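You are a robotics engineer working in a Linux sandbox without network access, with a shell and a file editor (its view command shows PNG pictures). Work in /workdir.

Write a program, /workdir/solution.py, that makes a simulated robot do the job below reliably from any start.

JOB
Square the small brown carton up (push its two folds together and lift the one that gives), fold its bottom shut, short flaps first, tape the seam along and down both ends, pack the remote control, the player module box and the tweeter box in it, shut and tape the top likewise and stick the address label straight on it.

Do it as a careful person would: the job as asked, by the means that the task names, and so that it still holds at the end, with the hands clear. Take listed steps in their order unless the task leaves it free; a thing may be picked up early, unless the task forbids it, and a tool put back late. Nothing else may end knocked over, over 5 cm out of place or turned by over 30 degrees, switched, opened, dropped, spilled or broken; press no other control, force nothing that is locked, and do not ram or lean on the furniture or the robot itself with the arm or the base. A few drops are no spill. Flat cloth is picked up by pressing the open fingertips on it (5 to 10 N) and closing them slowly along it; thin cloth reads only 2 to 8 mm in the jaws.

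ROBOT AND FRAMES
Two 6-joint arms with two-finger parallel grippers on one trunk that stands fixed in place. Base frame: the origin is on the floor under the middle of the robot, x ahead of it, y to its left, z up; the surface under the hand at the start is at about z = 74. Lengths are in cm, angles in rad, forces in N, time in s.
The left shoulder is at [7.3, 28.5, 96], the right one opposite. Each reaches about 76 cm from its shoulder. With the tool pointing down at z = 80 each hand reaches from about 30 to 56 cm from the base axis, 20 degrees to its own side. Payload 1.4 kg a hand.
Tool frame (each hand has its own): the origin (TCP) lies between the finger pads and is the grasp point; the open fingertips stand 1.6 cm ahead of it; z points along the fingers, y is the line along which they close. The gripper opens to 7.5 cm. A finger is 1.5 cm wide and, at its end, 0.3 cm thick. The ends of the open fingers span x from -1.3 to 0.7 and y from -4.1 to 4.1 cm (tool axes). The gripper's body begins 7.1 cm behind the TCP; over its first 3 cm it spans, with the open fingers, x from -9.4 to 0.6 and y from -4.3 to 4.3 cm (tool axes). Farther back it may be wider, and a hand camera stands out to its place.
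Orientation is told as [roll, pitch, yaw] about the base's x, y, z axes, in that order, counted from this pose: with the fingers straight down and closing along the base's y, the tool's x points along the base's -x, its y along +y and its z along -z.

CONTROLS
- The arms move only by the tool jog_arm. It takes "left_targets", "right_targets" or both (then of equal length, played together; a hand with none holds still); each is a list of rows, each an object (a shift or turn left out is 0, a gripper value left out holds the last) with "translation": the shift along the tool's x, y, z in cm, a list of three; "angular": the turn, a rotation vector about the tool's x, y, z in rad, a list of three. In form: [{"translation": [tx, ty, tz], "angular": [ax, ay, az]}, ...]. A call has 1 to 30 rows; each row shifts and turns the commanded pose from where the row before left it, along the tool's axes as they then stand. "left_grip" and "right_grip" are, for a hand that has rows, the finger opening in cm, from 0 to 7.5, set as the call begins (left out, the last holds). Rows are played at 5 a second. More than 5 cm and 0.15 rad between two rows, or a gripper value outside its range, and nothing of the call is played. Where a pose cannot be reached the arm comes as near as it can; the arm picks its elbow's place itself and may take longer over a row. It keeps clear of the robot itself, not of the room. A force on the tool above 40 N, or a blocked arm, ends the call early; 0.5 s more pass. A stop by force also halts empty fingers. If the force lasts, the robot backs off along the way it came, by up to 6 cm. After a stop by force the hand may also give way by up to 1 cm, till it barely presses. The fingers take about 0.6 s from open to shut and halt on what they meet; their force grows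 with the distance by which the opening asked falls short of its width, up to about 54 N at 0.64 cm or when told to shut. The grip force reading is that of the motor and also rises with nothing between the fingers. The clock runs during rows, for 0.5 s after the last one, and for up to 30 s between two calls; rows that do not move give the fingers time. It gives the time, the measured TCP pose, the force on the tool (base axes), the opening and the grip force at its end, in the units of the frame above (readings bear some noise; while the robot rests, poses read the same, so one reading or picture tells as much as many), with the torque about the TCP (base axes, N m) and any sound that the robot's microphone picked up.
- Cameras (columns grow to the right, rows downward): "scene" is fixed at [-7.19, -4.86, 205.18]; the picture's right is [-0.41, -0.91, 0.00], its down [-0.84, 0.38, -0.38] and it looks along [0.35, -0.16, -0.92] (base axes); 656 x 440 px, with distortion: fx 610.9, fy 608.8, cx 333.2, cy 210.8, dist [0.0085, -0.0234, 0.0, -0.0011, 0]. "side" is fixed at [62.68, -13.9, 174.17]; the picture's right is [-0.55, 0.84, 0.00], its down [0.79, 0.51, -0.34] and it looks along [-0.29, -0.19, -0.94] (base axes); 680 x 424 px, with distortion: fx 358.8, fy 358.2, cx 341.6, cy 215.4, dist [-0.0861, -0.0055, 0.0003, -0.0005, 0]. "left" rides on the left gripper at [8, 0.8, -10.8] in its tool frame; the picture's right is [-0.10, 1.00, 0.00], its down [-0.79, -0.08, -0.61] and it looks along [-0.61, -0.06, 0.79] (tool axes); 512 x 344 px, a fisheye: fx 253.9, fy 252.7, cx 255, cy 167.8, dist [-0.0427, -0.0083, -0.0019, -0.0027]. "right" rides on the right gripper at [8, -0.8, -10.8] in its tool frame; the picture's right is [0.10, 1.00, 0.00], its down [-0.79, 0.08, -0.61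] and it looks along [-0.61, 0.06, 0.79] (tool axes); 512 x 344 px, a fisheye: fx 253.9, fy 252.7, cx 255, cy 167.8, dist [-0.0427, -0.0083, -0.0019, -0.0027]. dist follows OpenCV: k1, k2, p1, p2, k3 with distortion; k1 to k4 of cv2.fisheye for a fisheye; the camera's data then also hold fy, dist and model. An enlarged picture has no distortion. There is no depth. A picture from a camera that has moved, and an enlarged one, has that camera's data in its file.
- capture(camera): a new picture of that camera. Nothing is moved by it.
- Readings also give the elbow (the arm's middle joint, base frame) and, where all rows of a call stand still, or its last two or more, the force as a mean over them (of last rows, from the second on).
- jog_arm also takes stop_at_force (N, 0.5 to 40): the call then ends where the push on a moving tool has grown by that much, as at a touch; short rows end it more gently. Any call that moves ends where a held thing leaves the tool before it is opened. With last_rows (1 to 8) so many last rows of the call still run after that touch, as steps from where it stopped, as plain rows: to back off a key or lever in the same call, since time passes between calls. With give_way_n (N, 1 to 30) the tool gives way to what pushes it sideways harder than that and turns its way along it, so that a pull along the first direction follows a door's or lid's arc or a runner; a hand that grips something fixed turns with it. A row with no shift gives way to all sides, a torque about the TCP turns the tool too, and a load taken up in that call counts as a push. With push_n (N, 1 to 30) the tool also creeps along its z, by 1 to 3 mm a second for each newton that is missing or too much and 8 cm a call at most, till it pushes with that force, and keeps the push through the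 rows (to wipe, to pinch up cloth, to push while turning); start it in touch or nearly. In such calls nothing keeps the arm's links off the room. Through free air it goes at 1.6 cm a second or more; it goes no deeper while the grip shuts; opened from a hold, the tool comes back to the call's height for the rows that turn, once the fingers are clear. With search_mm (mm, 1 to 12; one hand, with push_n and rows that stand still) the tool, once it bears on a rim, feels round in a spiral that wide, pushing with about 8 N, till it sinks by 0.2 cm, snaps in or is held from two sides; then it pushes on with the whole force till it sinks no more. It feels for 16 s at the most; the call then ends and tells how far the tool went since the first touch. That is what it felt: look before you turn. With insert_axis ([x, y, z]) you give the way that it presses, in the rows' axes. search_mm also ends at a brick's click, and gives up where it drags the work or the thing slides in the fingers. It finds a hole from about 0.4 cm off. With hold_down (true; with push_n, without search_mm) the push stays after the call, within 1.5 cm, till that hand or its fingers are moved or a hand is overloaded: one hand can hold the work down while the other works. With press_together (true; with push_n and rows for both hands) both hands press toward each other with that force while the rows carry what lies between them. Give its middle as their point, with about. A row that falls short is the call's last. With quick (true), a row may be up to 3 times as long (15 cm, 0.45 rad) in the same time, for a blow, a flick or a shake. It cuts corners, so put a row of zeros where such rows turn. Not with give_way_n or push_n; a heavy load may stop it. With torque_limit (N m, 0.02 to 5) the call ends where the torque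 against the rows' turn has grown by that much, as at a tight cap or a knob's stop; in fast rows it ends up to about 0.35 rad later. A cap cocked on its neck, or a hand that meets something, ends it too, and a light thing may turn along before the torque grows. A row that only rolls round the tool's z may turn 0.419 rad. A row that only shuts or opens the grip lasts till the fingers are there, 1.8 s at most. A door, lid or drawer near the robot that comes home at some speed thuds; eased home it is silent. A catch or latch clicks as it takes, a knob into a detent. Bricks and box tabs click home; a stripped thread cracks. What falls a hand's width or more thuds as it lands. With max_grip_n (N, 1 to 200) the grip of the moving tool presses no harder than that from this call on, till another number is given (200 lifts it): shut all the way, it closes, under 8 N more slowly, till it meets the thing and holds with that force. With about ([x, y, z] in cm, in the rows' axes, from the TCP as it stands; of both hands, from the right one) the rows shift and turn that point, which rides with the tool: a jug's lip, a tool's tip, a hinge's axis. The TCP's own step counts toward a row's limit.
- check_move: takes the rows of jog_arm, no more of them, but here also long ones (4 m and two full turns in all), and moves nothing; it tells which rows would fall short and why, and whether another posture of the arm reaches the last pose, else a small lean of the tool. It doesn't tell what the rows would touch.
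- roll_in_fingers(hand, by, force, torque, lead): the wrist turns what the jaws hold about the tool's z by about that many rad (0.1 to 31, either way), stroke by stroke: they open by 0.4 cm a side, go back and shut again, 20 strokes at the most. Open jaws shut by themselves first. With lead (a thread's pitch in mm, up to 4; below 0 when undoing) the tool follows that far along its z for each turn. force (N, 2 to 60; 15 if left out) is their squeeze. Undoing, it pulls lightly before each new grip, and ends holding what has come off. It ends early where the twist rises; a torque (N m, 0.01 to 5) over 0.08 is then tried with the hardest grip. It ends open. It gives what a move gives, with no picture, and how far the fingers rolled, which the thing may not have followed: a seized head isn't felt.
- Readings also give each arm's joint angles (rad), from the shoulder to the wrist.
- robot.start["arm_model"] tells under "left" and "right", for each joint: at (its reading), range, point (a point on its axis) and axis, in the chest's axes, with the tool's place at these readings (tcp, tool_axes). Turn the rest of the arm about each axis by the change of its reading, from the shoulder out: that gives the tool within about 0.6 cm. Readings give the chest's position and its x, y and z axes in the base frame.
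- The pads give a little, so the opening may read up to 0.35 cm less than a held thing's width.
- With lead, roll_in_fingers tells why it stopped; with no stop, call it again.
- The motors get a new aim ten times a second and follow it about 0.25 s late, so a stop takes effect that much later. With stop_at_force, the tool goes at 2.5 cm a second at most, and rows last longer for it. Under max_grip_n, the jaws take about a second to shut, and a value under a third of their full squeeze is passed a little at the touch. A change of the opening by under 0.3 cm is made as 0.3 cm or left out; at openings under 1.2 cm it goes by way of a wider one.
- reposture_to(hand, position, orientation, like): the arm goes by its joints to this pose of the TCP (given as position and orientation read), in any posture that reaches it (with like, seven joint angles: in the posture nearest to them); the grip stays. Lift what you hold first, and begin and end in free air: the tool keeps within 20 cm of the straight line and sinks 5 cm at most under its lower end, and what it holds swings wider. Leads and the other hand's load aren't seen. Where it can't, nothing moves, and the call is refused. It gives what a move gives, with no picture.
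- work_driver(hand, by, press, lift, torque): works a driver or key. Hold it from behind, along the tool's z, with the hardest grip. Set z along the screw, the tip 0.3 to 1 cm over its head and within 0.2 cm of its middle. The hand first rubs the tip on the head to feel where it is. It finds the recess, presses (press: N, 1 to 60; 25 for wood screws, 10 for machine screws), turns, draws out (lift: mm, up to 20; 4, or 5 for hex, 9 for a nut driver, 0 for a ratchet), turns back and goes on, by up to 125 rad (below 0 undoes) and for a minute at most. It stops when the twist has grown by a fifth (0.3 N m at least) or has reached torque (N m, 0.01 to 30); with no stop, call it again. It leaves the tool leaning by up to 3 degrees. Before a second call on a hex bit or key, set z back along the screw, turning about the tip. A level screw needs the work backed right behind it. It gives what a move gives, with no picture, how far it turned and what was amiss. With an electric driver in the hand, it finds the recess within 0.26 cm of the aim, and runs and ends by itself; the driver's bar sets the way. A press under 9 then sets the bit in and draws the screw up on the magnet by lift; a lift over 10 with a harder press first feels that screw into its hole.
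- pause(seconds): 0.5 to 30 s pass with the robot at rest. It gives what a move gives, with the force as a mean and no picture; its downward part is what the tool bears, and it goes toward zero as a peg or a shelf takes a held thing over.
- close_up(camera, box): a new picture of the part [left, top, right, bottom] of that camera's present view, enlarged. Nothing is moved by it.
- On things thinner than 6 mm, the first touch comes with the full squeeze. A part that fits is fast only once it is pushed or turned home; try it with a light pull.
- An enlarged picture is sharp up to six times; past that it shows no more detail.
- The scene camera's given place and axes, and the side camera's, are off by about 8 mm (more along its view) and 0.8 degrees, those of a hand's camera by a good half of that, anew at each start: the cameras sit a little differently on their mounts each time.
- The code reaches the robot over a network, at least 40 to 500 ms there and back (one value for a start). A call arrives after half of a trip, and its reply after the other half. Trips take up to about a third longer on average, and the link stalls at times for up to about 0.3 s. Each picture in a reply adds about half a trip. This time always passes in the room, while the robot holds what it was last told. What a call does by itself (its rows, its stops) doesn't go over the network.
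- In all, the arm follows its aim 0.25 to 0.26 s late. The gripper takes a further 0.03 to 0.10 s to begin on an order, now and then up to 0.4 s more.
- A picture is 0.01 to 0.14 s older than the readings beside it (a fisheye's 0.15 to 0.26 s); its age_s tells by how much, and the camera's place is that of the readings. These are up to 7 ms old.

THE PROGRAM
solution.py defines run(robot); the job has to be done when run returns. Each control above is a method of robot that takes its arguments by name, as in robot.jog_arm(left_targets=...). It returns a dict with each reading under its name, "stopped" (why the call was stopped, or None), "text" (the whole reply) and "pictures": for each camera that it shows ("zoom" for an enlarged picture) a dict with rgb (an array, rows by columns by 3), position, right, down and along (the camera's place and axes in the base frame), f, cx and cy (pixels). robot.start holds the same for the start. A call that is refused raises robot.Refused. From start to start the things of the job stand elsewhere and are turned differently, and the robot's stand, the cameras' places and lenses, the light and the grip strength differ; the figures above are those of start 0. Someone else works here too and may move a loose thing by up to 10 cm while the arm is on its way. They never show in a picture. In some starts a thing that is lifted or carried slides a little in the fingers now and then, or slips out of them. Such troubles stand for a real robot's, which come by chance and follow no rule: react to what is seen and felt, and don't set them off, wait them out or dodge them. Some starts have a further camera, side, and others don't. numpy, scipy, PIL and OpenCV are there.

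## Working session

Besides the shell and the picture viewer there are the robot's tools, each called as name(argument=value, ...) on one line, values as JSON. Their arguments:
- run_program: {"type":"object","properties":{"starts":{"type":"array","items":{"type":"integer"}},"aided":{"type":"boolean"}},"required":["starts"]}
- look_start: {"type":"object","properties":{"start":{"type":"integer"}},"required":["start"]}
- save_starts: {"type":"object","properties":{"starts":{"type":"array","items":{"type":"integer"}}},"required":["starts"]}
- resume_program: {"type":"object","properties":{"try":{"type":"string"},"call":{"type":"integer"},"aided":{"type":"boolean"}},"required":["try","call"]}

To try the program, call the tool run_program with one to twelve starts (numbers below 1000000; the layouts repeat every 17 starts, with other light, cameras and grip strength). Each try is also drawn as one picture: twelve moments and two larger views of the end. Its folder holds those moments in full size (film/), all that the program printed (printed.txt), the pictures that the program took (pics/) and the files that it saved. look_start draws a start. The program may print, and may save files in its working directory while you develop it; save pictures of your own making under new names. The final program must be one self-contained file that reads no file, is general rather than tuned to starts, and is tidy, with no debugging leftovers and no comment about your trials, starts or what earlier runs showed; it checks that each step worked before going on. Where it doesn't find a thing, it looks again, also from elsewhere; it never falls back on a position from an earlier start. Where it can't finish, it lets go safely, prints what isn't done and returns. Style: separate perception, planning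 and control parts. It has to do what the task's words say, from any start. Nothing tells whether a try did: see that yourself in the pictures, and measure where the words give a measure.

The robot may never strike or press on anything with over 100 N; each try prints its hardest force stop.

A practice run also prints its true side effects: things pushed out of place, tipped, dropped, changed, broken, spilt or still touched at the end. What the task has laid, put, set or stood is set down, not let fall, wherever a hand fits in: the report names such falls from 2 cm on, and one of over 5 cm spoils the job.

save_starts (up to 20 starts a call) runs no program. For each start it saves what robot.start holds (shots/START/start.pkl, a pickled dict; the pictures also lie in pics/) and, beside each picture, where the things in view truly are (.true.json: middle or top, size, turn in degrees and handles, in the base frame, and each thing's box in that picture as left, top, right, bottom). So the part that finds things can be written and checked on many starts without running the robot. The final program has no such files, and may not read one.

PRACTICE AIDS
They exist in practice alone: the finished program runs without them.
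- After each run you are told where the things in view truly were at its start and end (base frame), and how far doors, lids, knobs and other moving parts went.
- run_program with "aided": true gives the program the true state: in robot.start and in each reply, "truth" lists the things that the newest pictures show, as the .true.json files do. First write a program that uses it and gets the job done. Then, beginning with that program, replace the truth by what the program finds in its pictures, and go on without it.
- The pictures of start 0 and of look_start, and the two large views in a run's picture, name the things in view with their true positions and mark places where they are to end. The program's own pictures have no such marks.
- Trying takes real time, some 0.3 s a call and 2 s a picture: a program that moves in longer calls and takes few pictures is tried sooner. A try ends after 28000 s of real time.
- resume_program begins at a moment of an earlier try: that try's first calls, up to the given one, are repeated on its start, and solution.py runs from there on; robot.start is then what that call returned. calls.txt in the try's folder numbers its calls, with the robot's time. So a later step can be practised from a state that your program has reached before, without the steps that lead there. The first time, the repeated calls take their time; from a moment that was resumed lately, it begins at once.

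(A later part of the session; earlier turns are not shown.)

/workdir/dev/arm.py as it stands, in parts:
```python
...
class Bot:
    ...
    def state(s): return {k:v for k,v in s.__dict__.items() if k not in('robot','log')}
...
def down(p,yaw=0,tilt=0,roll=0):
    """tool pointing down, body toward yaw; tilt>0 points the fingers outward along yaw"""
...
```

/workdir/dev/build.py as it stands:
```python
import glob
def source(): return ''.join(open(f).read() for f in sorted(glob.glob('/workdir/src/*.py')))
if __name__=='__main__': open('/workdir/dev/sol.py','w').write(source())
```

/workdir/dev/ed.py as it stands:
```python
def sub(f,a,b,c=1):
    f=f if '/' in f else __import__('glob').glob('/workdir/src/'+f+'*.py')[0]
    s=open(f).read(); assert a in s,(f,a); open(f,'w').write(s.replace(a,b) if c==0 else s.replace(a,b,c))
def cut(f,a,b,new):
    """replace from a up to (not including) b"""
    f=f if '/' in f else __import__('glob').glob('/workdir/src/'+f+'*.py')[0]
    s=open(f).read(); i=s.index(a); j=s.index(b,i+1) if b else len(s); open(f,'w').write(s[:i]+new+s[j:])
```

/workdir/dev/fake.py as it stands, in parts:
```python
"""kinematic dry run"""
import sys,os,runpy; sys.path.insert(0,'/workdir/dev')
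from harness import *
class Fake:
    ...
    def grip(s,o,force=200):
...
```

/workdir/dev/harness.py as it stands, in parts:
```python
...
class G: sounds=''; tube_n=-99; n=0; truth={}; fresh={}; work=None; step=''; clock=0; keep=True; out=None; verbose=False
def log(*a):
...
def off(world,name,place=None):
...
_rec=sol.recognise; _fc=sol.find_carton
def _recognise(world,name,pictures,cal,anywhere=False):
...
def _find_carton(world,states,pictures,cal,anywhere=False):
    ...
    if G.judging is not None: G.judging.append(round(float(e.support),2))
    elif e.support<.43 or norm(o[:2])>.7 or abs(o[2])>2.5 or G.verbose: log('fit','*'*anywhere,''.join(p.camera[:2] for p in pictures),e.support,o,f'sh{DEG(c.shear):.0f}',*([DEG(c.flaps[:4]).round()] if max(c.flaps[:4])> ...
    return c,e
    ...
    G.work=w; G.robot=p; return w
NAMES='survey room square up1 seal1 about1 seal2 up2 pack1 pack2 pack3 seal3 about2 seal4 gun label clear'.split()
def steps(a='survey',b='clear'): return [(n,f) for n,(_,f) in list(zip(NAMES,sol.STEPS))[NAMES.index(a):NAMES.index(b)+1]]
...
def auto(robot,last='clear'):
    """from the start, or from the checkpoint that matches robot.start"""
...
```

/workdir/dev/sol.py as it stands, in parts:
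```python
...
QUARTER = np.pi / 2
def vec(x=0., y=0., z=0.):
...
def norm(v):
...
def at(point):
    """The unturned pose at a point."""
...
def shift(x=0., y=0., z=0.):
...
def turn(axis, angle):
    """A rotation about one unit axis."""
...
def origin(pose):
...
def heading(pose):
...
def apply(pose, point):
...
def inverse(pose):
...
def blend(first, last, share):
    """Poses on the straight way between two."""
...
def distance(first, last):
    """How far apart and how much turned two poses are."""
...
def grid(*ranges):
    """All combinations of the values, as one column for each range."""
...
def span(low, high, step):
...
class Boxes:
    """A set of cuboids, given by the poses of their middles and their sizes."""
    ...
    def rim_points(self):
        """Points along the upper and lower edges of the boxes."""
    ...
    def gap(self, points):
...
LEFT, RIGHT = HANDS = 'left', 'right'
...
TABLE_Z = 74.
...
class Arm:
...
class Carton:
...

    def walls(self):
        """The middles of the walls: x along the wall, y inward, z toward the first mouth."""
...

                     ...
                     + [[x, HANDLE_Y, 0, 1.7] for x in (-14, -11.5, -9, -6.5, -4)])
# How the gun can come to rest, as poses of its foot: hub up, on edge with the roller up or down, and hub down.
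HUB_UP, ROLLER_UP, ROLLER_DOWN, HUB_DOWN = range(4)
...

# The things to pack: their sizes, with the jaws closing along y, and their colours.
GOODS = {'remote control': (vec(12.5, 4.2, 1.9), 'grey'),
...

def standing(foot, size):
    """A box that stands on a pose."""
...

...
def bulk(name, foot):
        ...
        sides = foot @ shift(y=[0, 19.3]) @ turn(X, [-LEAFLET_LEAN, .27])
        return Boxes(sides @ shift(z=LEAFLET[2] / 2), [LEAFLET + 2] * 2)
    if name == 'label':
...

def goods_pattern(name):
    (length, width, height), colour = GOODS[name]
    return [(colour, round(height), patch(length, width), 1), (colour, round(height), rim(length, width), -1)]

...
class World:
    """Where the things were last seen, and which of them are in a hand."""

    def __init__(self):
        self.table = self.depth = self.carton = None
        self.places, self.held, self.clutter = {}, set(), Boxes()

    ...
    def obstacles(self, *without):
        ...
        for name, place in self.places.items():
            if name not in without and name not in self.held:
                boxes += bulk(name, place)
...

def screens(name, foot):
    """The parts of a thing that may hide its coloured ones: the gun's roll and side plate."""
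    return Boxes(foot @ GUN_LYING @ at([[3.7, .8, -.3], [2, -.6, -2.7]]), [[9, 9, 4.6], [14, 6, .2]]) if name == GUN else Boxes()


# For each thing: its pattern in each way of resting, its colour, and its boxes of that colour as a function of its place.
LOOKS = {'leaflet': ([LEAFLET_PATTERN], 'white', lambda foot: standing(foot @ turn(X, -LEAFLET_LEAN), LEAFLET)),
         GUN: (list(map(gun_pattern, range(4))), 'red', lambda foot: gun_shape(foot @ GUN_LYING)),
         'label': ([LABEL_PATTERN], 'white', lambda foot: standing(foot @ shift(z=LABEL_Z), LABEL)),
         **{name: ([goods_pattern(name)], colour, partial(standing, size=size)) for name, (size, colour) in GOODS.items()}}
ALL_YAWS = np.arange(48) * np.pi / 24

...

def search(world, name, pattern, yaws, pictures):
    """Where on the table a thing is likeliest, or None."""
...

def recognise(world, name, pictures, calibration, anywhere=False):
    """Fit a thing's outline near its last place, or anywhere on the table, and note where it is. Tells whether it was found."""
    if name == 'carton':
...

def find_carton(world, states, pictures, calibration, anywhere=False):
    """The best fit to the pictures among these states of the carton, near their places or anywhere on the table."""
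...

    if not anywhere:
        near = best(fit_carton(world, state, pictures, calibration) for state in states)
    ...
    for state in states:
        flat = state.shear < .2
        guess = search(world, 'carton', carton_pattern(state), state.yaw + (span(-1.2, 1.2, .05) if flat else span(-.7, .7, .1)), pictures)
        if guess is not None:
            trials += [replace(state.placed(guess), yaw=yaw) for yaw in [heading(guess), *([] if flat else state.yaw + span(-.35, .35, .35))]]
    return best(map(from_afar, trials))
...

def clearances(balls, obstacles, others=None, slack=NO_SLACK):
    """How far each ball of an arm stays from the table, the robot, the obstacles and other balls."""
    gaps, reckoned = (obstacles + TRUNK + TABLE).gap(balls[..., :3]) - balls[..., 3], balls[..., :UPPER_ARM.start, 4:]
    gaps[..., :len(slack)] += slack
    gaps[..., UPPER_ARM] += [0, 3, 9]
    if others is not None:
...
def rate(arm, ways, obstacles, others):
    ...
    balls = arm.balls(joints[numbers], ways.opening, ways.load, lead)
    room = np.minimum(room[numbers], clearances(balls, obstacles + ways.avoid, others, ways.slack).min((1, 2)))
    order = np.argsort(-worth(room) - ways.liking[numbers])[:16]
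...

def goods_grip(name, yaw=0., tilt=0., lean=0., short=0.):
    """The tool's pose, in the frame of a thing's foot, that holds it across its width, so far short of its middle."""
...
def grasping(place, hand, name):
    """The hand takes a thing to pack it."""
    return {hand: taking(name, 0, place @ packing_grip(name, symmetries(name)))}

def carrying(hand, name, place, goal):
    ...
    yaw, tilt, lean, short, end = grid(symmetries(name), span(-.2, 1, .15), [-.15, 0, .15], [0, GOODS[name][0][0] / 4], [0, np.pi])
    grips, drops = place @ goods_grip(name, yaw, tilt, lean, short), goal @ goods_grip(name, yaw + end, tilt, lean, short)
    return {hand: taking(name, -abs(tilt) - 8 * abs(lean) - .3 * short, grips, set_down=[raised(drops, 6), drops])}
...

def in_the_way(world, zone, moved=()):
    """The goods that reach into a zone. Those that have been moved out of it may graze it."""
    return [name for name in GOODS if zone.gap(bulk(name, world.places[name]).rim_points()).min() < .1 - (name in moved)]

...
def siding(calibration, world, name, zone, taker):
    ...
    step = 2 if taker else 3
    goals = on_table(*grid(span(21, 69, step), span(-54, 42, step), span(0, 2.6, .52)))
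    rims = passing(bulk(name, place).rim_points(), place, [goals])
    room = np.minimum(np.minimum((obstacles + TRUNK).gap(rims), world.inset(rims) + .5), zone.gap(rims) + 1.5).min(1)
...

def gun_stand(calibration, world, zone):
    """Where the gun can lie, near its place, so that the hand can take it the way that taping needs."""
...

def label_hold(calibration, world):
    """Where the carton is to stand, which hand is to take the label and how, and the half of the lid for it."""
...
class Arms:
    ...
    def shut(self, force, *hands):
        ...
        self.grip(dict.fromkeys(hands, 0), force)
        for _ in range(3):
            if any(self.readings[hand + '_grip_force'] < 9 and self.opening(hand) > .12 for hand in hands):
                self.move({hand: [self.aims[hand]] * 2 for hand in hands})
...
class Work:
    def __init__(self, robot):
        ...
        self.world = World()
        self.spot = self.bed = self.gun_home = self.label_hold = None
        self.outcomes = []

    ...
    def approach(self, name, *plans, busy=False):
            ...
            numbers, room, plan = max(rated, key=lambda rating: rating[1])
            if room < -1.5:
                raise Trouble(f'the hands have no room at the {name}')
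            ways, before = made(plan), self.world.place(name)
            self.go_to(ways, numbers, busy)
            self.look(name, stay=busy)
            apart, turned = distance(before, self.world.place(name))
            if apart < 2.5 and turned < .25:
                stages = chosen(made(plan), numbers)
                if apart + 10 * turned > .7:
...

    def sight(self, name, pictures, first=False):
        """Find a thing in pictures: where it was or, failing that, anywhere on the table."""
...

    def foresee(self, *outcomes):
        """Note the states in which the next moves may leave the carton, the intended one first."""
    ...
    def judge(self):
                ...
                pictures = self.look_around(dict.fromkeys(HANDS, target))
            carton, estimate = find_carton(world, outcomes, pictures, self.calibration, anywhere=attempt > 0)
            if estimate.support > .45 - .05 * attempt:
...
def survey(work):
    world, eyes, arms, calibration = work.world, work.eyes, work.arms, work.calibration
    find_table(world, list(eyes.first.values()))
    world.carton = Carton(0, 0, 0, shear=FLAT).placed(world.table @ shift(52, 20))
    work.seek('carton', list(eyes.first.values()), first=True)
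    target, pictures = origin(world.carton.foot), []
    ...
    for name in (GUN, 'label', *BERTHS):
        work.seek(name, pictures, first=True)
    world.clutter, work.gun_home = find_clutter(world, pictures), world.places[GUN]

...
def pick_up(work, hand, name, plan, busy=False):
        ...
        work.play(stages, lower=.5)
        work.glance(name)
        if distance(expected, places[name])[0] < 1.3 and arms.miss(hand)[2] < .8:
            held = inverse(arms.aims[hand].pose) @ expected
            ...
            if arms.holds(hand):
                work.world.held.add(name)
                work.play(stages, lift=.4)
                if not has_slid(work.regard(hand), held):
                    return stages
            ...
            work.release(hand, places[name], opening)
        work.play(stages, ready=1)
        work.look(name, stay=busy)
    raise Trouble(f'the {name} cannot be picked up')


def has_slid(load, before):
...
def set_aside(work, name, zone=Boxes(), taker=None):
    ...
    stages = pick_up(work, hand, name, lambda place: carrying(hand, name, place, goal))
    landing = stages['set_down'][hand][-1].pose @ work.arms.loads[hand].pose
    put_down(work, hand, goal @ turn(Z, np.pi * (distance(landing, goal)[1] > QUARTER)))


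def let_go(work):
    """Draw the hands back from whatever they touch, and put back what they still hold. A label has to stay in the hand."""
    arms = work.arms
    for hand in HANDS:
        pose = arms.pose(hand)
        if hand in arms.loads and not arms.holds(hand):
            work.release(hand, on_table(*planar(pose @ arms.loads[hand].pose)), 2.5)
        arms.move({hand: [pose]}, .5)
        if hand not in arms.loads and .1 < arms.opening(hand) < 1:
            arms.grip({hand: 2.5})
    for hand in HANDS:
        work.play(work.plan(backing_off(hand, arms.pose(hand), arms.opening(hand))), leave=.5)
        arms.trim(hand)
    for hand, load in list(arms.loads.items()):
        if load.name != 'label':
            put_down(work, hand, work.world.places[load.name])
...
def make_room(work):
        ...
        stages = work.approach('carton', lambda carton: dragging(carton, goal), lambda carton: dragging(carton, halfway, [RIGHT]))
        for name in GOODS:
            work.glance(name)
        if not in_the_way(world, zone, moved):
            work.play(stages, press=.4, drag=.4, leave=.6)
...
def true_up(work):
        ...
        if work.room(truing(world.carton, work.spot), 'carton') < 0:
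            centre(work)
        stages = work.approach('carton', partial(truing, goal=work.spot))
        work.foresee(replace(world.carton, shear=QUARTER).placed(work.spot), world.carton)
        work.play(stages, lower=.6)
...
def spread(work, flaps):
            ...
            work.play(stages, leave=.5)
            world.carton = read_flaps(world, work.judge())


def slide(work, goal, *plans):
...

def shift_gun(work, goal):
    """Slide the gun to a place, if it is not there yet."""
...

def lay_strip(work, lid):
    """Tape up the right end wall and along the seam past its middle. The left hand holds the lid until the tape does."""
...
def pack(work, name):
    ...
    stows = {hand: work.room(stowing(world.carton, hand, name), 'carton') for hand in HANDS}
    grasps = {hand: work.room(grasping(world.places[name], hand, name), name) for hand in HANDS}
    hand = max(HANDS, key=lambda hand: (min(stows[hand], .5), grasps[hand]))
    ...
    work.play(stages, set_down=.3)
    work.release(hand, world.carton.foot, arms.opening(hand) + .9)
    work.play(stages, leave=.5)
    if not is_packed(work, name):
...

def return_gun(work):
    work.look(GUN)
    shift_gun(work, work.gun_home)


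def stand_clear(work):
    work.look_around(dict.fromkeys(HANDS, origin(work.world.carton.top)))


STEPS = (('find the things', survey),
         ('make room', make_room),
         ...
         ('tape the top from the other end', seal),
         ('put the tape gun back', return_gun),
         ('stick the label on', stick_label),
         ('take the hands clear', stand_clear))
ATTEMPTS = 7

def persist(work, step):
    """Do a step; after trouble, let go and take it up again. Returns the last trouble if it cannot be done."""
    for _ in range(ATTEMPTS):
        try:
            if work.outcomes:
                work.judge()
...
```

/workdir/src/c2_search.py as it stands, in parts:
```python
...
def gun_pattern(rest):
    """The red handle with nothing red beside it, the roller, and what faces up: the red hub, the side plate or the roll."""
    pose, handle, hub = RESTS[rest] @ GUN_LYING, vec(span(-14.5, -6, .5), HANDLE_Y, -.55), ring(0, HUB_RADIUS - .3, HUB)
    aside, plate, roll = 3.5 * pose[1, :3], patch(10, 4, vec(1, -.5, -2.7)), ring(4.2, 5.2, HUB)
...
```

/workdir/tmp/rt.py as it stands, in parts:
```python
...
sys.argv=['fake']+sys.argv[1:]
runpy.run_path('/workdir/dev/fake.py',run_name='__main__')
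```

```bash
cd /workdir; cat > tmp/e1.py <<'E'
import sys; sys.path.insert(0,'/workdir/dev')
from ed import *
cut('b_','# How the gun can come to rest','# The things to pack','\n')
sub('b_','''def standing(foot, size):''','''# How a thing can come to rest after a fall, as poses of its foot on the table.
# A box may lie on its side, and the gun may stand on either edge or lie hub down.
HUB_UP, ROLLER_UP, ROLLER_DOWN, HUB_DOWN = range(4)
RESTS = {GUN: shift(z=[2.9, 4.9, 4.7, 2.7]) @ turn(Y, [0, -.37, -.11, -.06]) @ turn(X, [0, -QUARTER, QUARTER, np.pi]) @ inverse(GUN_LYING),
         **{name: shift(0, [0, size[2] / 2], [0, size[1] / 2]) @ turn(X, [0, QUARTER]) for name, (size, _) in GOODS.items()},
         **dict.fromkeys(('label', 'leaflet'), shift([0]))}


def rest_of(name, place):
    return np.argmax(RESTS[name][:, 2, :3] @ place[2, :3])


def footing(name, place):
    """The level pose on the table under a thing, whichever way it rests."""
    return on_table(*planar(place @ inverse(RESTS[name][rest_of(name, place)])))


def standing(foot, size):''')
sub('b_',"[LEAFLET + 2] * 2)","[LEAFLET + 2] * 2) + standing(foot @ shift(y=9.6), vec(42, 18, 1))")

cut('c5','def search(world','def find_carton','''def search(world, name, patterns, yaws, pictures, within):
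    """The number of the pattern that fits best within a distance of a thing's last place, and its place there or None."""
    obstacles = world.obstacles(name)
    overview, allowed = Overview(pictures, obstacles), (world.inset(MAP) > 1) & (obstacles.gap(MAP + Z) > 1)
    if within < ANYWHERE:
        allowed &= norm((MAP - origin(world.place(name)))[..., :2]) < within
    places, scores = zip(*(overview.match(pattern, yaws, allowed) for pattern in patterns))
    return np.argmax(scores), on_table(*places[np.argmax(scores)]) if max(scores) > (.2 if name == 'carton' else .33) else None


def recognise(world, name, pictures, calibration, within=0.):
    """Find a thing at its last place or within a distance of that, and note where it is. Tells whether it was found."""
    if name == 'carton':
        carton, estimate = find_carton(world, [world.carton], pictures, calibration)
        if estimate.support < .4 and within:
            carton, estimate = find_carton(world, [world.carton], pictures, calibration, within)
        if estimate.support > .35:
            world.carton, calibration.errors = carton, estimate.errors
        return estimate.support > .35
    support = .35
    for guess, doubt in guesses(world, name, pictures, within):
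        place, estimate = fit_thing(world, name, guess, doubt, pictures, calibration)
        if estimate.support > support:
            found, support = (place, estimate.errors), estimate.support + .1
        if support > .65:
            break
    if support > .35:
        world.places[name], calibration.errors = found
        world.lost.discard(name)
    return support > .35


def guesses(world, name, pictures, within):
    """Where a thing may be, each with the doubt about it. One that has been lost sight of may also have tumbled."""
    last, lost = world.places.get(name, np.eye(4)), name in world.lost
    if name in world.places and not lost:
        yield last, 1.3
    if within:
        rests = range(len(RESTS[name])) if lost else [rest_of(name, last)]
        yaws = heading(last) + (np.arange(-12, 12) if name in GOODS else np.arange(48)) * np.pi / 24
        number, place = search(world, name, [LOOKS[name][0][rest] for rest in rests], yaws, pictures, within)
        if place is not None:
            yield place @ RESTS[name][rests[number]], 2


def fit_thing(world, name, guess, doubt, pictures, calibration):
    """A thing's place as its outline in the pictures shows it, near a guess, and the estimate of that."""
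    (_, colour, shape), rest = LOOKS[name], RESTS[name][rest_of(name, guess)]
    prior = Estimate.guess(calibration, planar(footing(name, guess)), [doubt, doubt, doubt / 9])
    estimate = fit(Model(lambda *place: shape(on_table(*place) @ rest), colour), pictures, prior, world.obstacles(name) + screens(name, guess))
    return on_table(*estimate.values) @ rest, estimate


''')
sub('c5',"ALL_YAWS = np.arange(48) * np.pi / 24","NEARBY, ANYWHERE = 14., np.inf")
sub('c5',"calibration, anywhere=False):\n    \"\"\"The best fit to the pictures among these states of the carton, near their places or anywhere on the table.","calibration, within=0.):\n    \"\"\"The best fit to the pictures among these states of the carton, at their places or within a distance of its last one.")
sub('c5',"    if not anywhere:","    if not within:")
sub('c5',"""        flat = state.shear < .2
        guess = search(world, 'carton', carton_pattern(state), state.yaw + (span(-1.2, 1.2, .05) if flat else span(-.7, .7, .1)), pictures)
""","""        flat = state.shear < .2
        yaws = state.yaw + (span(-1.2, 1.2, .05) if flat else span(-.7, .7, .1))
        guess = search(world, 'carton', [carton_pattern(state)], yaws, pictures, within)[1]
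""")
cut('c5','def screens(','# For each thing','''def screens(name, foot):
    """The parts of a thing that hide its coloured ones: the roll and the side plate of a fallen gun."""
    if name != GUN or rest_of(name, foot) == HUB_UP:
        return Boxes()
    return Boxes(foot @ GUN_LYING @ at([[3.7, .8, -.3], [2, -.6, -2.7]]), [[9, 9, 4.6], [14, 6, .2]])


''')
sub('c5',"**{name: ([goods_pattern(name)], colour, partial(standing, size=size)) for name, (size, colour) in GOODS.items()}}","""**{name: ([goods_pattern(colour, *sides) for sides in (size, size[[0, 2, 1]])], colour, partial(standing, size=size))
            for name, (size, colour) in GOODS.items()}}""")
sub('c2',"""def goods_pattern(name):
    (length, width, height), colour = GOODS[name]
""","""def goods_pattern(colour, length, width, height):
""")
sub('c4',"and which of them are in a hand.","which of them are in a hand, and which have been lost sight of.")
sub('c4',"self.places, self.held, self.clutter = {}, set(), Boxes()","self.places, self.held, self.lost, self.clutter = {}, set(), set(), Boxes()")
sub('c4',"    def walls(self):","""    def goods(self):
        \"\"\"The goods that lie on the table.\"\"\"
        return [name for name in GOODS if name in self.places and name not in self.held | self.lost]

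    def walls(self):""")
sub('c4',"name not in without and name not in self.held:","name not in {*without, *self.held, *self.lost}:")

# planning
sub('d1','''def clearances(balls, obstacles, others=None, slack=NO_SLACK):
    """How far each ball of an arm stays from the table, the robot, the obstacles and other balls."""
    gaps, reckoned = (obstacles + TRUNK + TABLE).gap(balls[..., :3]) - balls[..., 3], balls[..., :UPPER_ARM.start, 4:]
    gaps[..., :len(slack)] += slack
''','''def clearances(balls, obstacles, others=None, slack=NO_SLACK, avoid=Boxes()):
    """How far each ball of an arm stays from the table, the robot, the thing that it works on, the obstacles and other balls."""
    centres, reckoned, eased = balls[..., :3], balls[..., :UPPER_ARM.start, 4:], np.pad(slack, (0, balls.shape[-2] - len(slack)))
    gaps = np.minimum((avoid + TRUNK + TABLE).gap(centres) + eased, obstacles.gap(centres) + np.minimum(eased, .7)) - balls[..., 3]
''')
sub('d1',"clearances(balls, obstacles + ways.avoid, others, ways.slack)","clearances(balls, obstacles, others, ways.slack, ways.avoid)")
sub('d2','''def goods_grip(''','''def righted(place, goal):
    """Where the fallen gun comes to rest, on a level pose, after it has been tipped once."""
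    return goal @ RESTS[GUN][ROLLER_UP if rest_of(GUN, place) == HUB_DOWN else HUB_UP]


def righting(place, goal):
    """The right hand drags the fallen gun by its handle, and tips it so far that it topples into its next way of resting."""
    rest, shares, (first, last) = rest_of(GUN, place), span(.2, 1, .2), (footing(GUN, pose) for pose in (place, goal))
    tipped = blend(inverse(first) @ place @ GUN_LYING, inverse(last) @ goal @ GUN_LYING, shares * (.87 if rest == HUB_DOWN else .6))
    balls = place_balls(tipped, GUN_BALLS)
    guns = [place @ GUN_LYING, *blend(first, last, shares) @ raised(tipped, .6 - (balls[..., 2] - balls[..., 3]).min(-1))]
    yaw, slant = grid([0, np.pi], span(0, 1, .2))
    grips = (shift(-9.5 - 2 * np.cos(yaw), HANDLE_Y, -.55) @ turn(X, (0, QUARTER, -QUARTER, np.pi)[rest])
             @ turn(Y, yaw / 8 - slant) @ posture(yaw) @ shift(z=-.3))
    poses = [gun @ grips for gun in guns]
    return {RIGHT: Ways(5, -2 * abs(slant - .3), swept=place_balls(np.array(guns[2:]), GUN_BALLS).reshape(-1, 4)[:, :3], slack=CLOSE_SLACK,
                        ready=[poses[0] @ shift(z=-7)], lower=poses[:1], slide=poses, leave=[raised(poses[-1] @ shift(z=-5), 1)])}


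def goods_grip(''')
sub('d2',"taking(name, 0, place @ packing_grip","taking(name, 0, footing(name, place) @ packing_grip")
sub('d2',"    grips, drops = place @ goods_grip(name, yaw, tilt, lean, short), goal @ goods_grip(name, yaw + end, tilt, lean, short)",
 "    grips, drops = (footing(name, pose) @ goods_grip(name, yaw + turned, tilt, lean, short) for pose, turned in ((place, 0), (goal, end)))")
sub('d3',"for name in GOODS if zone.gap","for name in world.goods() if zone.gap")
sub('d3',"def in_the_way(",'''def footprint(calibration, ways, numbers):
    """The part of the table that is under the low parts of the hands on these ways, or under what they move."""
    points = []
    for hand, number in numbers.items():
        arm = calibration.arm(hand)
        balls = arm.balls(arm.solve(ways[hand].poses[number])[0], ways[hand].opening)
        points += [balls[balls[..., 2] - balls[..., 3] < TABLE_Z + 6][:, :2], ways[hand].swept[:, :2]]
    cells = 4 * np.unique(np.rint(np.concatenate(points) / 4), axis=0)
    return Boxes(shift(*cells.T, TABLE_Z + 3), [[7, 7, 8]] * len(cells))


def in_the_way(''')
sub('d3',"span(0, 2.6, .52)))\n    rims = passing(bulk(name, place).rim_points(), place, [goals])","span(0, 2.6, .52)))\n    rims = passing(bulk(name, place).rim_points(), footing(name, place), [goals])")
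cut('d3','def gun_stand(','def label_hold','''def gun_stand(calibration, world, zone, place):
    """Where the gun can be slid to from a place, so that the hand can take it the way that taping needs."""
    def plans(goal):
        yield taking_gun(goal)
        yield shifting_gun(place, goal)

    x, y, yaw = grid(span(-12, 16, 4), span(-16, 12, 4), span(-2, 2, .25))
    goals = shift(x, y) @ place @ at(HUB) @ turn(Z, yaw) @ at(-HUB)
    rims, obstacles = passing(bulk(GUN, place).rim_points(), place, [goals]), world.obstacles(GUN)
    fits = np.minimum((obstacles + TRUNK).gap(rims), world.inset(rims)).min(1) > 1
    likings = -.04 * np.hypot(x, y) - .4 * abs(yaw) - .5 * (np.hypot(x, y) + abs(yaw) > 0) - 5 * (zone.gap(rims).min(1) < 1)
    return best_place(calibration, goals[fits], likings[fits], plans, obstacles)


def righting_place(calibration, world):
    """Where the fallen gun can be tipped over."""
    place, obstacles = world.places[GUN], world.obstacles(GUN)
    x, y, yaw = grid(span(-10, 10, 5), span(-10, 10, 5), span(-2.4, 2.4, .4))
    goals = righted(place, shift(x, y) @ footing(GUN, place) @ turn(Z, yaw))
    rims = passing(bulk(GUN, place).rim_points(), place, [goals])
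    room = np.minimum((obstacles + TRUNK).gap(rims), world.inset(rims) - 3).min(1)
    likings = np.minimum(room, 4) - .05 * np.hypot(x, y) - .4 * abs(yaw)
    return best_place(calibration, goals[room > 1], likings[room > 1], lambda goal: iter([righting(place, goal)]), obstacles, 1)


''')

# work
sub('f_',"self.spot = self.bed = self.gun_home = self.label_hold = None\n        self.outcomes = []","self.spot = self.bed = self.gun_home = self.gun_stand = self.label_hold = None\n        self.outcomes, self.immovable = [], set()")
sub('f_',"""        for _ in range(3):
            rated = []""","""        for _ in range(5):
            rated = []""")
sub('f_',"""            if room < -1.5:
                raise Trouble(f'the hands have no room at the {name}')
            ways, before = made(plan), self.world.place(name)
""","""            ways, before = made(plan), self.world.place(name)
            if room < .5 and not busy and not self.arms.loads and make_way(self, name, ways):
                continue
            if room < -1.5:
                raise Trouble(f'the hands have no room at the {name}')
""")
cut('f_',"    def sight(self","    def foresee(",'''    def sight(self, name, pictures, within=NEARBY):
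        return recognise(self.world, name, pictures, self.calibration, within)

    def glance(self, name, within=NEARBY):
        return self.sight(name, self.watch(name), within)

    def review(self):
        """See whether any of the loose things has been moved."""
        pictures = self.eyes.take(*self.eyes.fixed)
        for name in (GUN, *GOODS):
            if name in self.world.places.keys() - self.world.held:
                self.sight(name, pictures)

    def look(self, name, stay=False):
        """See where a thing is now. Unless the hands have to stay, they look from elsewhere if need be."""
        if self.glance(name) or stay:
            return
        pictures = self.look_around(dict.fromkeys(HANDS, origin(self.world.place(name))), 32)
        if not self.sight(name, pictures):
            self.world.lost |= {name} & {GUN, *GOODS}
            self.seek(name, pictures)

    def seek(self, name, pictures):
        """Find a thing anywhere on the table, in these pictures or in further ones from other places."""
        tries = [{hand: apply(self.world.table, vec(52 + SIDE[hand] * aside, deep)) for hand in HANDS}
                 for aside, deep in ((25, 30), (10, 18), (40, 12))]
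        if not self.sight(name, pictures, ANYWHERE) and not any(self.sight(name, self.look_around(targets, 32), ANYWHERE) for targets in tries):
            raise Trouble(f'the {name} is nowhere to be seen')

''')
sub('f_',"self.calibration, anywhere=attempt > 0)","self.calibration, (0, NEARBY + 4, ANYWHERE)[attempt])")
sub('g1',"list(eyes.first.values()), first=True)","list(eyes.first.values()))")
sub('g1',"pictures, first=True)","pictures)")
sub('g1',"    world.clutter, work.gun_home = find_clutter(world, pictures), world.places[GUN]","    world.clutter = find_clutter(world, pictures)\n    work.gun_home = work.gun_stand = world.places[GUN]")
sub('c5',"if estimate.support < .4 and within:","if within == ANYWHERE or within and estimate.support < .4:")

sub('g2',"        work.glance(name)\n        if distance","        work.glance(name, 0)\n        if distance")
sub('g2',"""        work.play(stages, ready=1)
        work.look(name, stay=busy)
""","""        work.play(stages, ready=1)
        work.review()
        work.world.lost.add(name)
        work.look(name, stay=busy)
""")
sub('g2',"""                work.world.held.add(name)
""","""                work.world.held.add(name)
                work.world.lost.discard(name)
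""")
cut('g2',"    landing = stages","def let_go",'''    landing = stages['set_down'][hand][-1].pose @ work.arms.loads[hand].pose
    put_down(work, hand, goal @ turn(Z, np.pi * (landing[:3, 0] @ goal[:3, 0] < 0)) @ RESTS[name][rest_of(name, landing)])


def make_way(work, name, ways):
    """Set aside the one of the goods that most hinders these ways to work on a thing. Tells whether any did."""
    world = work.world
    numbers, free = choose(work.calibration, ways, world.obstacles(name, *GOODS))
    rooms = {other: work.room(ways, name, *GOODS.keys() - {other}) for other in world.goods() if other not in {name, *work.immovable}}
    if not rooms or min(rooms.values()) > min(free - .5, .5):
        return False
    hindrance, before = min(rooms, key=rooms.get), work.immovable
    work.immovable = before | {name, hindrance}
    set_aside(work, hindrance, footprint(work.calibration, ways, numbers) + work_zone(work.spot))
    work.immovable = before
    return True


''')
sub('g2',"""            work.release(hand, on_table(*planar(pose @ arms.loads[hand].pose)), 2.5)
""","""            work.world.lost |= {arms.loads[hand].name} - {'label'}
            work.release(hand, on_table(*planar(pose @ arms.loads[hand].pose)), 2.5)
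""")
sub('g3',"""        for name in GOODS:
            work.glance(name)
""","        work.review()\n")
cut('g4','def shift_gun(','def lay_strip(','''def lies_at(place, goal):
    apart, turned = distance(place, goal)
    return apart < 2 and turned < .15


def shift_gun(work, plan, goal):
    arms = work.arms
    stages = work.approach(GUN, partial(plan, goal=goal))
    work.play(stages, lower=.4)
    arms.shut(30, RIGHT)
    work.world.lost.add(GUN)
    arms.move({RIGHT: [raised(aim.pose, arms.miss(RIGHT)[2]) for aim in stages['slide'][RIGHT]]}, .4)
    work.world.places[GUN] = goal
    arms.grip({RIGHT: 5.5})
    work.play(stages, leave=.5)


def ready_gun(work):
    """See to it that the gun lies hub up, near its home and off the work spot, so that it can be taken for taping."""
    world, zone = work.world, work_zone(work.spot)
    for _ in range(9):
        work.look(GUN)
        place = world.places[GUN]
        astray = distance(place, work.gun_stand)[0] > (3 if zone.gap(bulk(GUN, place).rim_points()).min() < 0 else 11)
        if rest_of(GUN, place) != HUB_UP:
            shift_gun(work, righting, righting_place(work.calibration, world))
        elif work.room(taking_gun(place), GUN) < .8 and not lies_at(place, stand := gun_stand(work.calibration, world, zone, place)):
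            shift_gun(work, shifting_gun, stand)
            work.gun_stand = work.gun_stand if astray else stand
        elif astray:
            work.gun_stand = gun_stand(work.calibration, world, zone, work.gun_home)
            pick_up(work, RIGHT, GUN, taking_gun)
            put_down(work, RIGHT, work.gun_stand)
        else:
            return
    raise Trouble('the tape gun cannot be laid ready')


''')
sub('g4',"""        world.carton = read_flaps(world, work.judge())
        if is_taped(work):""","""        world.carton = read_flaps(world, work.judge())
        ready_gun(work)
        if is_taped(work):""")
sub('g4',"""            centre(work)
        ready_gun(work)
""","""            centre(work)
""")
sub('g5',"grasping(world.places[name], hand, name), name) for","grasping(world.places[name], hand, name), *GOODS) for")
sub('g5',"""    work.release(hand, world.carton.foot, arms.opening(hand) + .9)
""","""    world.lost.add(name)
    work.release(hand, world.carton.foot, arms.opening(hand) + .9)
""")
cut('h_','def return_gun','def stand_clear','''def return_gun(work):
    for _ in range(4):
        work.look(GUN)
        if lies_at(work.world.places[GUN], work.gun_home):
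            return
        shift_gun(work, shifting_gun, work.gun_home)
    raise Trouble('the tape gun cannot be shifted')


''')
sub('h_',"""         ('put the tape gun back', return_gun),
         ('stick the label on', stick_label),
""","""         ('stick the label on', stick_label),
         ('put the tape gun back', return_gun),
""")
sub('h_',"""    for _ in range(ATTEMPTS):
        try:
""","""    work.immovable = set()
    for _ in range(ATTEMPTS):
        try:
            work.review()
""")
sub('/workdir/dev/harness.py','seal4 gun label clear','seal4 label gun clear')
E
python3 tmp/e1.py; python3 dev/build.py; sed -n '56,75p;118,151p;188,235p' dev/harness.py | cut -c1-260; sed -n '25,60p' dev/fake.py | cut -c1-240; cat dev/all.sh dev/dry.sh
```

```text
def off(world,name,place=None):
    P=world.place(name) if place is None else place
    if name=='carton' and G.n-G.tube_n<4: T=tube(); c,a,per=origin(T),heading(T),1
    elif name in TN and TN[name][0] in G.truth: t=G.truth[TN[name][0]]; c,a,per=np.array(t['centre']),D(t['yaw']+TN[name][1]),TN[name][2]
    else: return np.zeros(3)
    return np.r_[(origin(P)-c)[:2],DEG(wrap(heading(P)-a,per*np.pi))]
_rec=sol.recognise; _fc=sol.find_carton
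def _recognise(world,name,pictures,cal,anywhere=False):
    ok=_rec(world,name,pictures,cal,anywhere)
    if name!='carton':
        e=off(world,name) if ok else None
        if (not ok and anywhere) or (ok and (norm(e[:2])>.8 or abs(e[2])>5 or G.verbose or anywhere and G.step!='survey')): log('see',name[:5],'*'*anywhere,e)
    return ok
def _find_carton(world,states,pictures,cal,anywhere=False):
    c,e=_fc(world,states,pictures,cal,anywhere); o=off(world,'carton',c.foot)
    if G.keep: pickle.dump((G.n,G.step,[getattr(p,'n',0) for p in pictures],states[0],anywhere,world,cal,c,e.support,o),open('fits.pkl','ab'))
    if G.judging is not None: G.judging.append(round(float(e.support),2))
    elif e.support<.43 or norm(o[:2])>.7 or abs(o[2])>2.5 or G.verbose: log('fit','*'*anywhere,''.join(p.camera[:2] for p in pictures),e.support,o,f'sh{DEG(c.shear):.0f}',*([DEG(c.flaps[:4]).round()] if max(c.flaps[:4])>.1 else []))
    return c,e
sol.recognise=_recognise; sol.find_carton=_find_carton
def mark(name):
    w=G.work; r=w.arms.readings; w.arms.readings={k:v for k,v in r.items() if k!='pictures'}
    pickle.dump((G.n,w,G.truth),open(f'state_{name}.pkl','wb')); log(f'== {name} t={G.clock:.0f} cpu={time.process_time():.0f}')
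def begin(robot,frm=None):
    p=Proxy(robot)
    if frm:
        G.n,w,t=pickle.load(open(f'/workdir/runs/{frm[0]}/state_{frm[1]}.pkl','rb')); G.truth={**t,**G.truth}; w.arms.robot=w.eyes.robot=p
        w.calibration.__dict__.setdefault('surveyed',w.calibration.errors); w.__dict__.setdefault('gun_home',w.world.places[GUN]); w.__dict__.setdefault('outcomes',[]); w.__dict__.setdefault('bed',None if w.spot is None else w.spot@shift(y=3))
        if getattr(G,'dry',0): robot.T=dict(w.arms.commands); robot.r.update(w.arms.readings); robot.r.pop('truth',0); robot.r['text']=''
    else: w=Work(p)
    G.work=w; G.robot=p; return w
NAMES='survey room square up1 seal1 about1 seal2 up2 pack1 pack2 pack3 seal3 about2 seal4 label gun clear'.split()
def steps(a='survey',b='clear'): return [(n,f) for n,(_,f) in list(zip(NAMES,sol.STEPS))[NAMES.index(a):NAMES.index(b)+1]]
def where(e): return ' '.join(f'{f.name}:{f.lineno}' for f in [f for f in traceback.extract_tb(e.__traceback__) if 'harness' not in f.filename][-6:])
def go(robot,steps,frm=None):
    try:
        w=begin(robot,frm)
        for name,f in steps:
            G.step=name; mark(name)
            if name=='survey': f=sol.survey
            def g(w):
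                try: f(w)
                except Trouble as e:
                    log('TROUBLE',str(e)[:18 if 'stopped' in str(e) else 60],where(e).split(' play')[0]); G.troubles+=1
                    if G.troubles>G.patience: raise RuntimeError('dev patience')
                    raise
            if persist(w,g): raise RuntimeError('gave up')
            if not getattr(G,'dry',0) and name not in('survey','room','clear','gun') and (G.sounds or 'done' in G.show): report('done '+G.sounds,()); G.sounds=''
        mark('end')
    except Exception as e:
        log('FAIL',type(e).__name__,str(e)[:150],where(e))
        mark('fail')
G.troubles=0; G.patience=3
_fh=sol.fit_held
    setattr(sol,name,g)
spy('shows_tape'); spy('shows_packed')
_bp=sol.best_place; _choose=sol.choose
def choose_(cal,ways,o,others=None):
    r=_choose(cal,ways,o,others); G.room=r[1]; return r
sol.choose=choose_; _goto=Work.go_to
def goto_(self,ways,numbers,busy=False):
    r=_choose(self.calibration,ways,self.world.obstacles(G.thing),self.arms.balls(OTHER[next(iter(ways))]) if busy else None)[1]
    if r<G.tight: log('tight',G.step,G.thing[:5],list(next(iter(ways.values())).stages)[-2],r,explain(self,ways,G.thing,busy))
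    return _goto(self,ways,numbers,busy)
Work.go_to=goto_; G.tight=.4; _appr=Work.approach
def appr_(self,name,*a,**k): G.thing=name; return _appr(self,name,*a,**k)
Work.approach=appr_; _sid=sol.siding
def sid_(cal,w,name,*a):
    t=time.process_time(); h,g=_sid(cal,w,name,*a); log('siding',name[:4],h[0],origin(w.places[name])[:2].round(),origin(g)[:2].round(),'%.0fs'%(time.process_time()-t)); return h,g
sol.siding=sid_
def auto(robot,last='clear'):
    """from the start, or from the checkpoint that matches robot.start"""
    import glob,re
    t=robot.start.get('clock',0)
    if t<1: return go(robot,steps('survey',last))
    for f in sorted(glob.glob('/workdir/runs/*/log.txt'))[::-1][:150]:
        for n,name,tt in re.findall(r'^(\d+) == (\w+) t=(\d+)',open(f).read(),re.M):
            if abs(t-int(tt))<2.5 and name in NAMES:
                run=f.split('/')[-2]; r=pickle.load(open(f'/workdir/runs/{run}/state_{name}.pkl','rb'))[1].arms.readings
                if all(norm(np.subtract(r[h+'_position'],robot.start[h+'_position']))<.5 for h in HANDS): return go(robot,steps(name,last),frm=(run,name))
    log('FAIL no checkpoint',t)
def explain(w,ways,thing,busy=True):
    o=w.world.obstacles(thing); others=w.arms.balls(OTHER[next(iter(ways))]) if busy and len(ways)==1 else None
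    n,room=_choose(w.calibration,ways,o,others); out=[]
    for h,k in n.items():
        W=ways[h]; arm=w.calibration.arm(h); q,r=arm.solve(W.poses[k]); B=arm.balls(q,W.opening,W.load,(1+FLEX)*deflection(h,q,W.wrenches[k]))
        names=[s for s,a in W.stages.items() for _ in a]
        for what,g in (('reach',r[:,None]),('self',clearances(B,Boxes(),None,W.slack)),('obst',clearances(B,o,None,W.slack)),('avoid',clearances(B,W.avoid,None,W.slack)),('other',clearances(B,Boxes(),others,W.slack))):
            if g.min()<room+.05: i,j=peak(-g); out.append(f'{h[0]}:{what}:{names[i]}{i}@{j}'+(f'/{ball_gaps(others,B[i,j:j+1]).argmin()}:{ball_gaps(others,B[i,j:j+1]).min():.1f}' if what=='other' else '')); break
    return ' '.join(out) or 'pair/swept'
if __name__=='__main__':
    os.makedirs('/workdir/tmp/dry',exist_ok=True); os.chdir('/workdir/tmp/dry'); os.system('rm -f *.pkl')
    G.keep=False; G.out=sys.stdout; G.dry=True; time.sleep=lambda s:None
    W=pickle.load(open('/workdir/tmp/worlds.pkl','rb'))
    import harness
    def _survey(w): w.world.__dict__.update(W[G.start%17].__dict__); w.gun_home=w.world.places[GUN]; G.troubles=0
    harness.survey=sol.survey=_survey; Work.glance=lambda s,n:True; sol.fit_held=lambda n,held,*a:held
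    def _judge(s): o=s.outcomes or [s.world.carton]; s.world.carton=replace(o[0],shear=1.55) if o[0].shear>1.4 else o[0]; s.outcomes=[]; return []
    sol.read_flaps=lambda w,p:w.carton; sol.recognise=lambda *a:True; sol.shows_packed=lambda *a:True; sol.fit_label=lambda w,e,*a:e; _ls=sol.lay_strip
    def ls(*a): _ls(*a); G.taped=G.step
    sol.lay_strip=ls; G.taped=''; sol.shows_tape=lambda *a:G.taped==G.step
    Work.judge=_judge; harness.report=lambda *a:0; Eyes.watch=lambda *a:[]; Eyes.take=lambda *a:[]
    _grip=Arms.grip; _ap=Work.approach
    def ap(s,name,*a,**k): G.name=name; return _ap(s,name,*a,**k)
    def grip(s,o,force=200):
        _grip(s,{h:v or (GOODS[G.name][0][1] if G.name in GOODS else 2.2 if G.name=='tape gun' else .2) for h,v in o.items()},force)
    Arms.grip=grip; Work.approach=ap
    g=runpy.run_path('/workdir/solution.py')
    for n in sys.argv[1:]: print('--',n); G.n=0; G.start=int(n); g['run'](Fake(int(n)))
#!/bin/bash
cd /workdir; python3 dev/build.py
(python3 dev/fake.py 0 1 2 3 4 5 6 7 > tmp/all_a.txt 2>&1 &  python3 dev/fake.py 8 9 10 11 12 13 14 15 16 > tmp/all_b.txt 2>&1; wait)
cat tmp/all_a.txt tmp/all_b.txt | egrep "${1:-FAIL|TROUB|^--|== end|Err|tight|siding}" | sed -E 's/^[0-9]+ //; s/tight //; s/carto //' | cut -c1-130 | uniq | tr '\n' ';' | sed 's/;--/\n/g'
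#!/bin/bash
cd /workdir; python3 dev/build.py && python3 dev/fake.py ${@:-0} 2>&1 | egrep -v "^[0-9]+ (F |fit|see)" | tail -${N:-4} | cut -c1-200
```

```bash
cd /workdir; cat > tmp/e1.py <<'E'
import sys; sys.path.insert(0,'/workdir/dev')
from ed import *
sub('c4',"*self.held, *self.lost}:","*self.held, *self.lost - {GUN}}:")
sub('c5',"(.2 if name == 'carton' else .33)","{'carton': .2, GUN: .45}.get(name, .33)")
sub('g4',"    work.world.lost.add(GUN)\n","    if plan is righting:\n        work.world.lost.add(GUN)\n")
H='/workdir/dev/harness.py'; F='/workdir/dev/fake.py'
cut(H,'def _recognise','def _find_carton','''def _recognise(world,name,pictures,cal,within=0):
    old=world.places.get(name); lost=name in world.lost; ok=_rec(world,name,pictures,cal,within)
    if name!='carton':
        e=off(world,name) if ok else None; moved=ok and old is not None and distance(old,world.places[name])[0]>2.5; rev=sys._getframe(2).f_code.co_name=='review'
        if (not ok and within and not rev) or (ok and (norm(e[:2])>(1.5 if rev else .8) or abs(e[2])>(12 if rev else 5) or G.verbose or moved or lost)): log('see',name[:5],'r'*rev+'L'*lost+'*'*(within>99)+(f' moved{distance(old,world.places[name])[0]:.0f}' if moved else '')+(f' rest{rest_of(name,world.places[name])}' if ok and lost else ''),e)
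    return ok
''')
sub(H,"log('fit','*'*anywhere,","log('fit','*'*bool(anywhere),")
sub(H,"w.__dict__.setdefault('outcomes',[]);","w.__dict__.setdefault('outcomes',[]); w.world.__dict__.setdefault('lost',set()); w.__dict__.setdefault('gun_stand',w.world.places[GUN]); w.__dict__.setdefault('immovable',set());")
sub(H,"clearances(B,W.avoid,None,W.slack)","clearances(B,Boxes(),None,W.slack,W.avoid)")
sub(F,"w.gun_home=w.world.places[GUN]","w.gun_home=w.gun_stand=w.world.places[GUN]")
sub(F,"Work.glance=lambda s,n:True","Work.glance=lambda s,n,*a:s.world.lost.discard(n) or True")
E
python3 tmp/e1.py; cat > solution.py <<'E'
import sys; sys.path.insert(0,'/workdir/dev')
from harness import *
G.abort=False; G.patience=6; G.tight=.3
def run(robot): auto(robot)
E
time dev/all.sh
```

```text
KeyError: 0;
real	0m0.513s
user	0m0.868s
sys	0m0.066s
```

```bash
cd /workdir; sed -i 's/pose, handle, hub = RESTS\[rest\]/pose, handle, hub = RESTS[GUN][rest]/' src/c2_search.py; time dev/all.sh
```

```text
-- 0;siding twee l [41 -7] [54 12] 0s;siding play r [52 -10] [66 -24] 0s;siding remo r [53 -27] [60 6] 0s;siding remo r [60 6] [43 -38] 0s;siding play r [66 -24] [43 -38] 0s;siding twee r [54 12] [43 -36] 1s;== end t=988 cpu=29
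 1;siding twee r [55 -5] [30 -45] 0s;siding remo r [50 -16] [24 -51] 0s;siding remo r [24 -51] [41 -30] 0s;siding play r [52 10] [41 -30] 0s;== end t=939 cpu=54
 2;siding remo r [49 15] [39 -51] 0s;siding play l [39 40] [37 10] 1s;siding twee l [31 22] [39 8] 0s;== end t=929 cpu=88
 3;siding twee l [38 -11] [45 6] 0s;siding remo r [50 -2] [66 -6] 0s;siding play r [52 -24] [63 -30] 0s;siding remo l [66 -6] [25 -24] 0s;siding play r [63 -30] [45 -38] 0s;pack2 playe lift -0.20 r:obst:ready0@30;== end t=985 cpu=115
 4;siding twee l [36 -1] [51 18] 0s;siding remo l [50 3] [39 9] 0s;siding remo r [39 9] [37 -4] 0s;siding play l [59 8] [31 -4] 0s;siding twee l [51 18] [39 6] 0s;== end t=922 cpu=148
 5;siding play l [47 18] [54 24] 0s;siding twee l [52 7] [63 12] 0s;siding remo r [48 -2] [24 -42] 0s;siding play l [54 24] [25 -18] 0s;siding twee l [63 12] [25 -16] 1s;== end t=967 cpu=223
 6;siding remo r [56 -10] [63 3] 0s;room remot lift 0.25 r:obst:lower1@9;siding remo r [63 3] [43 -44] 0s;siding play l [52 -1] [47 -4] 1s;siding twee l [70 -6] [43 -4] 0s;== end t=973 cpu=258
 7;siding twee l [33 -6] [45 18] 0s;siding remo r [48 -17] [24 -54] 0s;TROUBLE there is no clear way for the hands stand_up:2770 raise_up:2744 ap:38 approach:2367 go_to:2391 travel:2446;siding play l [49 8] [37 4] 0s;siding twee l [45 18] [41 10] 0s;== end t=950 cpu=326
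 8;siding play r [32 -6] [57 -30] 0s;siding twee l [48 -6] [33 3] 0s;siding remo l [42 7] [43 8] 0s;siding play r [57 -30] [35 -40] 0s;siding twee l [33 3] [35 2] 0s;== end t=936 cpu=35
 9;siding remo l [40 22] [39 8] 0s;siding play l [24 26] [39 8] 0s;siding twee l [32 34] [39 8] 0s;== end t=935 cpu=74
 10;siding remo l [38 -3] [54 18] 0s;siding remo l [54 18] [53 -8] 1s;siding play r [42 12] [43 -30] 1s;siding twee l [58 5] [41 8] 0s;== end t=970 cpu=105
 11;siding remo r [56 -10] [51 -16] 0s;siding twee r [56 10] [37 -4] 0s;== end t=896 cpu=131
 12;siding play l [36 23] [30 24] 0s;siding remo l [46 34] [39 8] 0s;siding play l [30 24] [39 8] 0s;siding twee l [35 36] [39 8] 0s;== end t=957 cpu=166
 13;siding remo l [49 -3] [54 18] 0s;seal1 leave -0.46 r:self:set_down3@15;seal2 leave -0.46 r:self:set_down3@15;siding remo r [54 18] [41 -32] 1s;siding play r [55 7] [43 -36] 0s;siding twee l [67 10] [45 6] 0s;seal3 leave -0.46 r:self:set_down3@15;seal4 leave -0.46 r:self:set_down3@15;== end t=934 cpu=195
 14;siding remo r [45 -6] [42 -3] 0s;siding remo r [42 -3] [43 -6] 0s;siding play r [53 7] [43 -6] 0s;== end t=976 cpu=227
 15;siding play l [30 -4] [42 9] 0s;siding twee r [42 -5] [54 -30] 0s;siding remo r [37 -14] [57 -42] 0s;square lift -0.15 r:obst:lower1@36;up1 slide 0.29 pair/swept;up1 settle -0.10 pair/swept;TROUBLE there is no clear way for the hands stand_up:2770 raise_up:2744 ap:38 approach:2367 go_to:2391 travel:2446;up1 settle -0.10 pair/swept;up2 lower -0.00 r:obst:leave9@32;siding remo r [57 -42] [35 -2] 0s;about2 slide 0.01 r:obst:slide6@32;== end t=932 cpu=316
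 16;siding remo l [40 -2] [42 12] 0s;siding twee l [48 1] [51 24] 0s;siding remo l [42 12] [41 8] 0s;siding play l [54 10] [41 8] 0s;siding twee l [51 24] [39 8] 0s;== end t=996 cpu=359;
real	6m1.833s
user	11m14.521s
sys	0m10.675s
```

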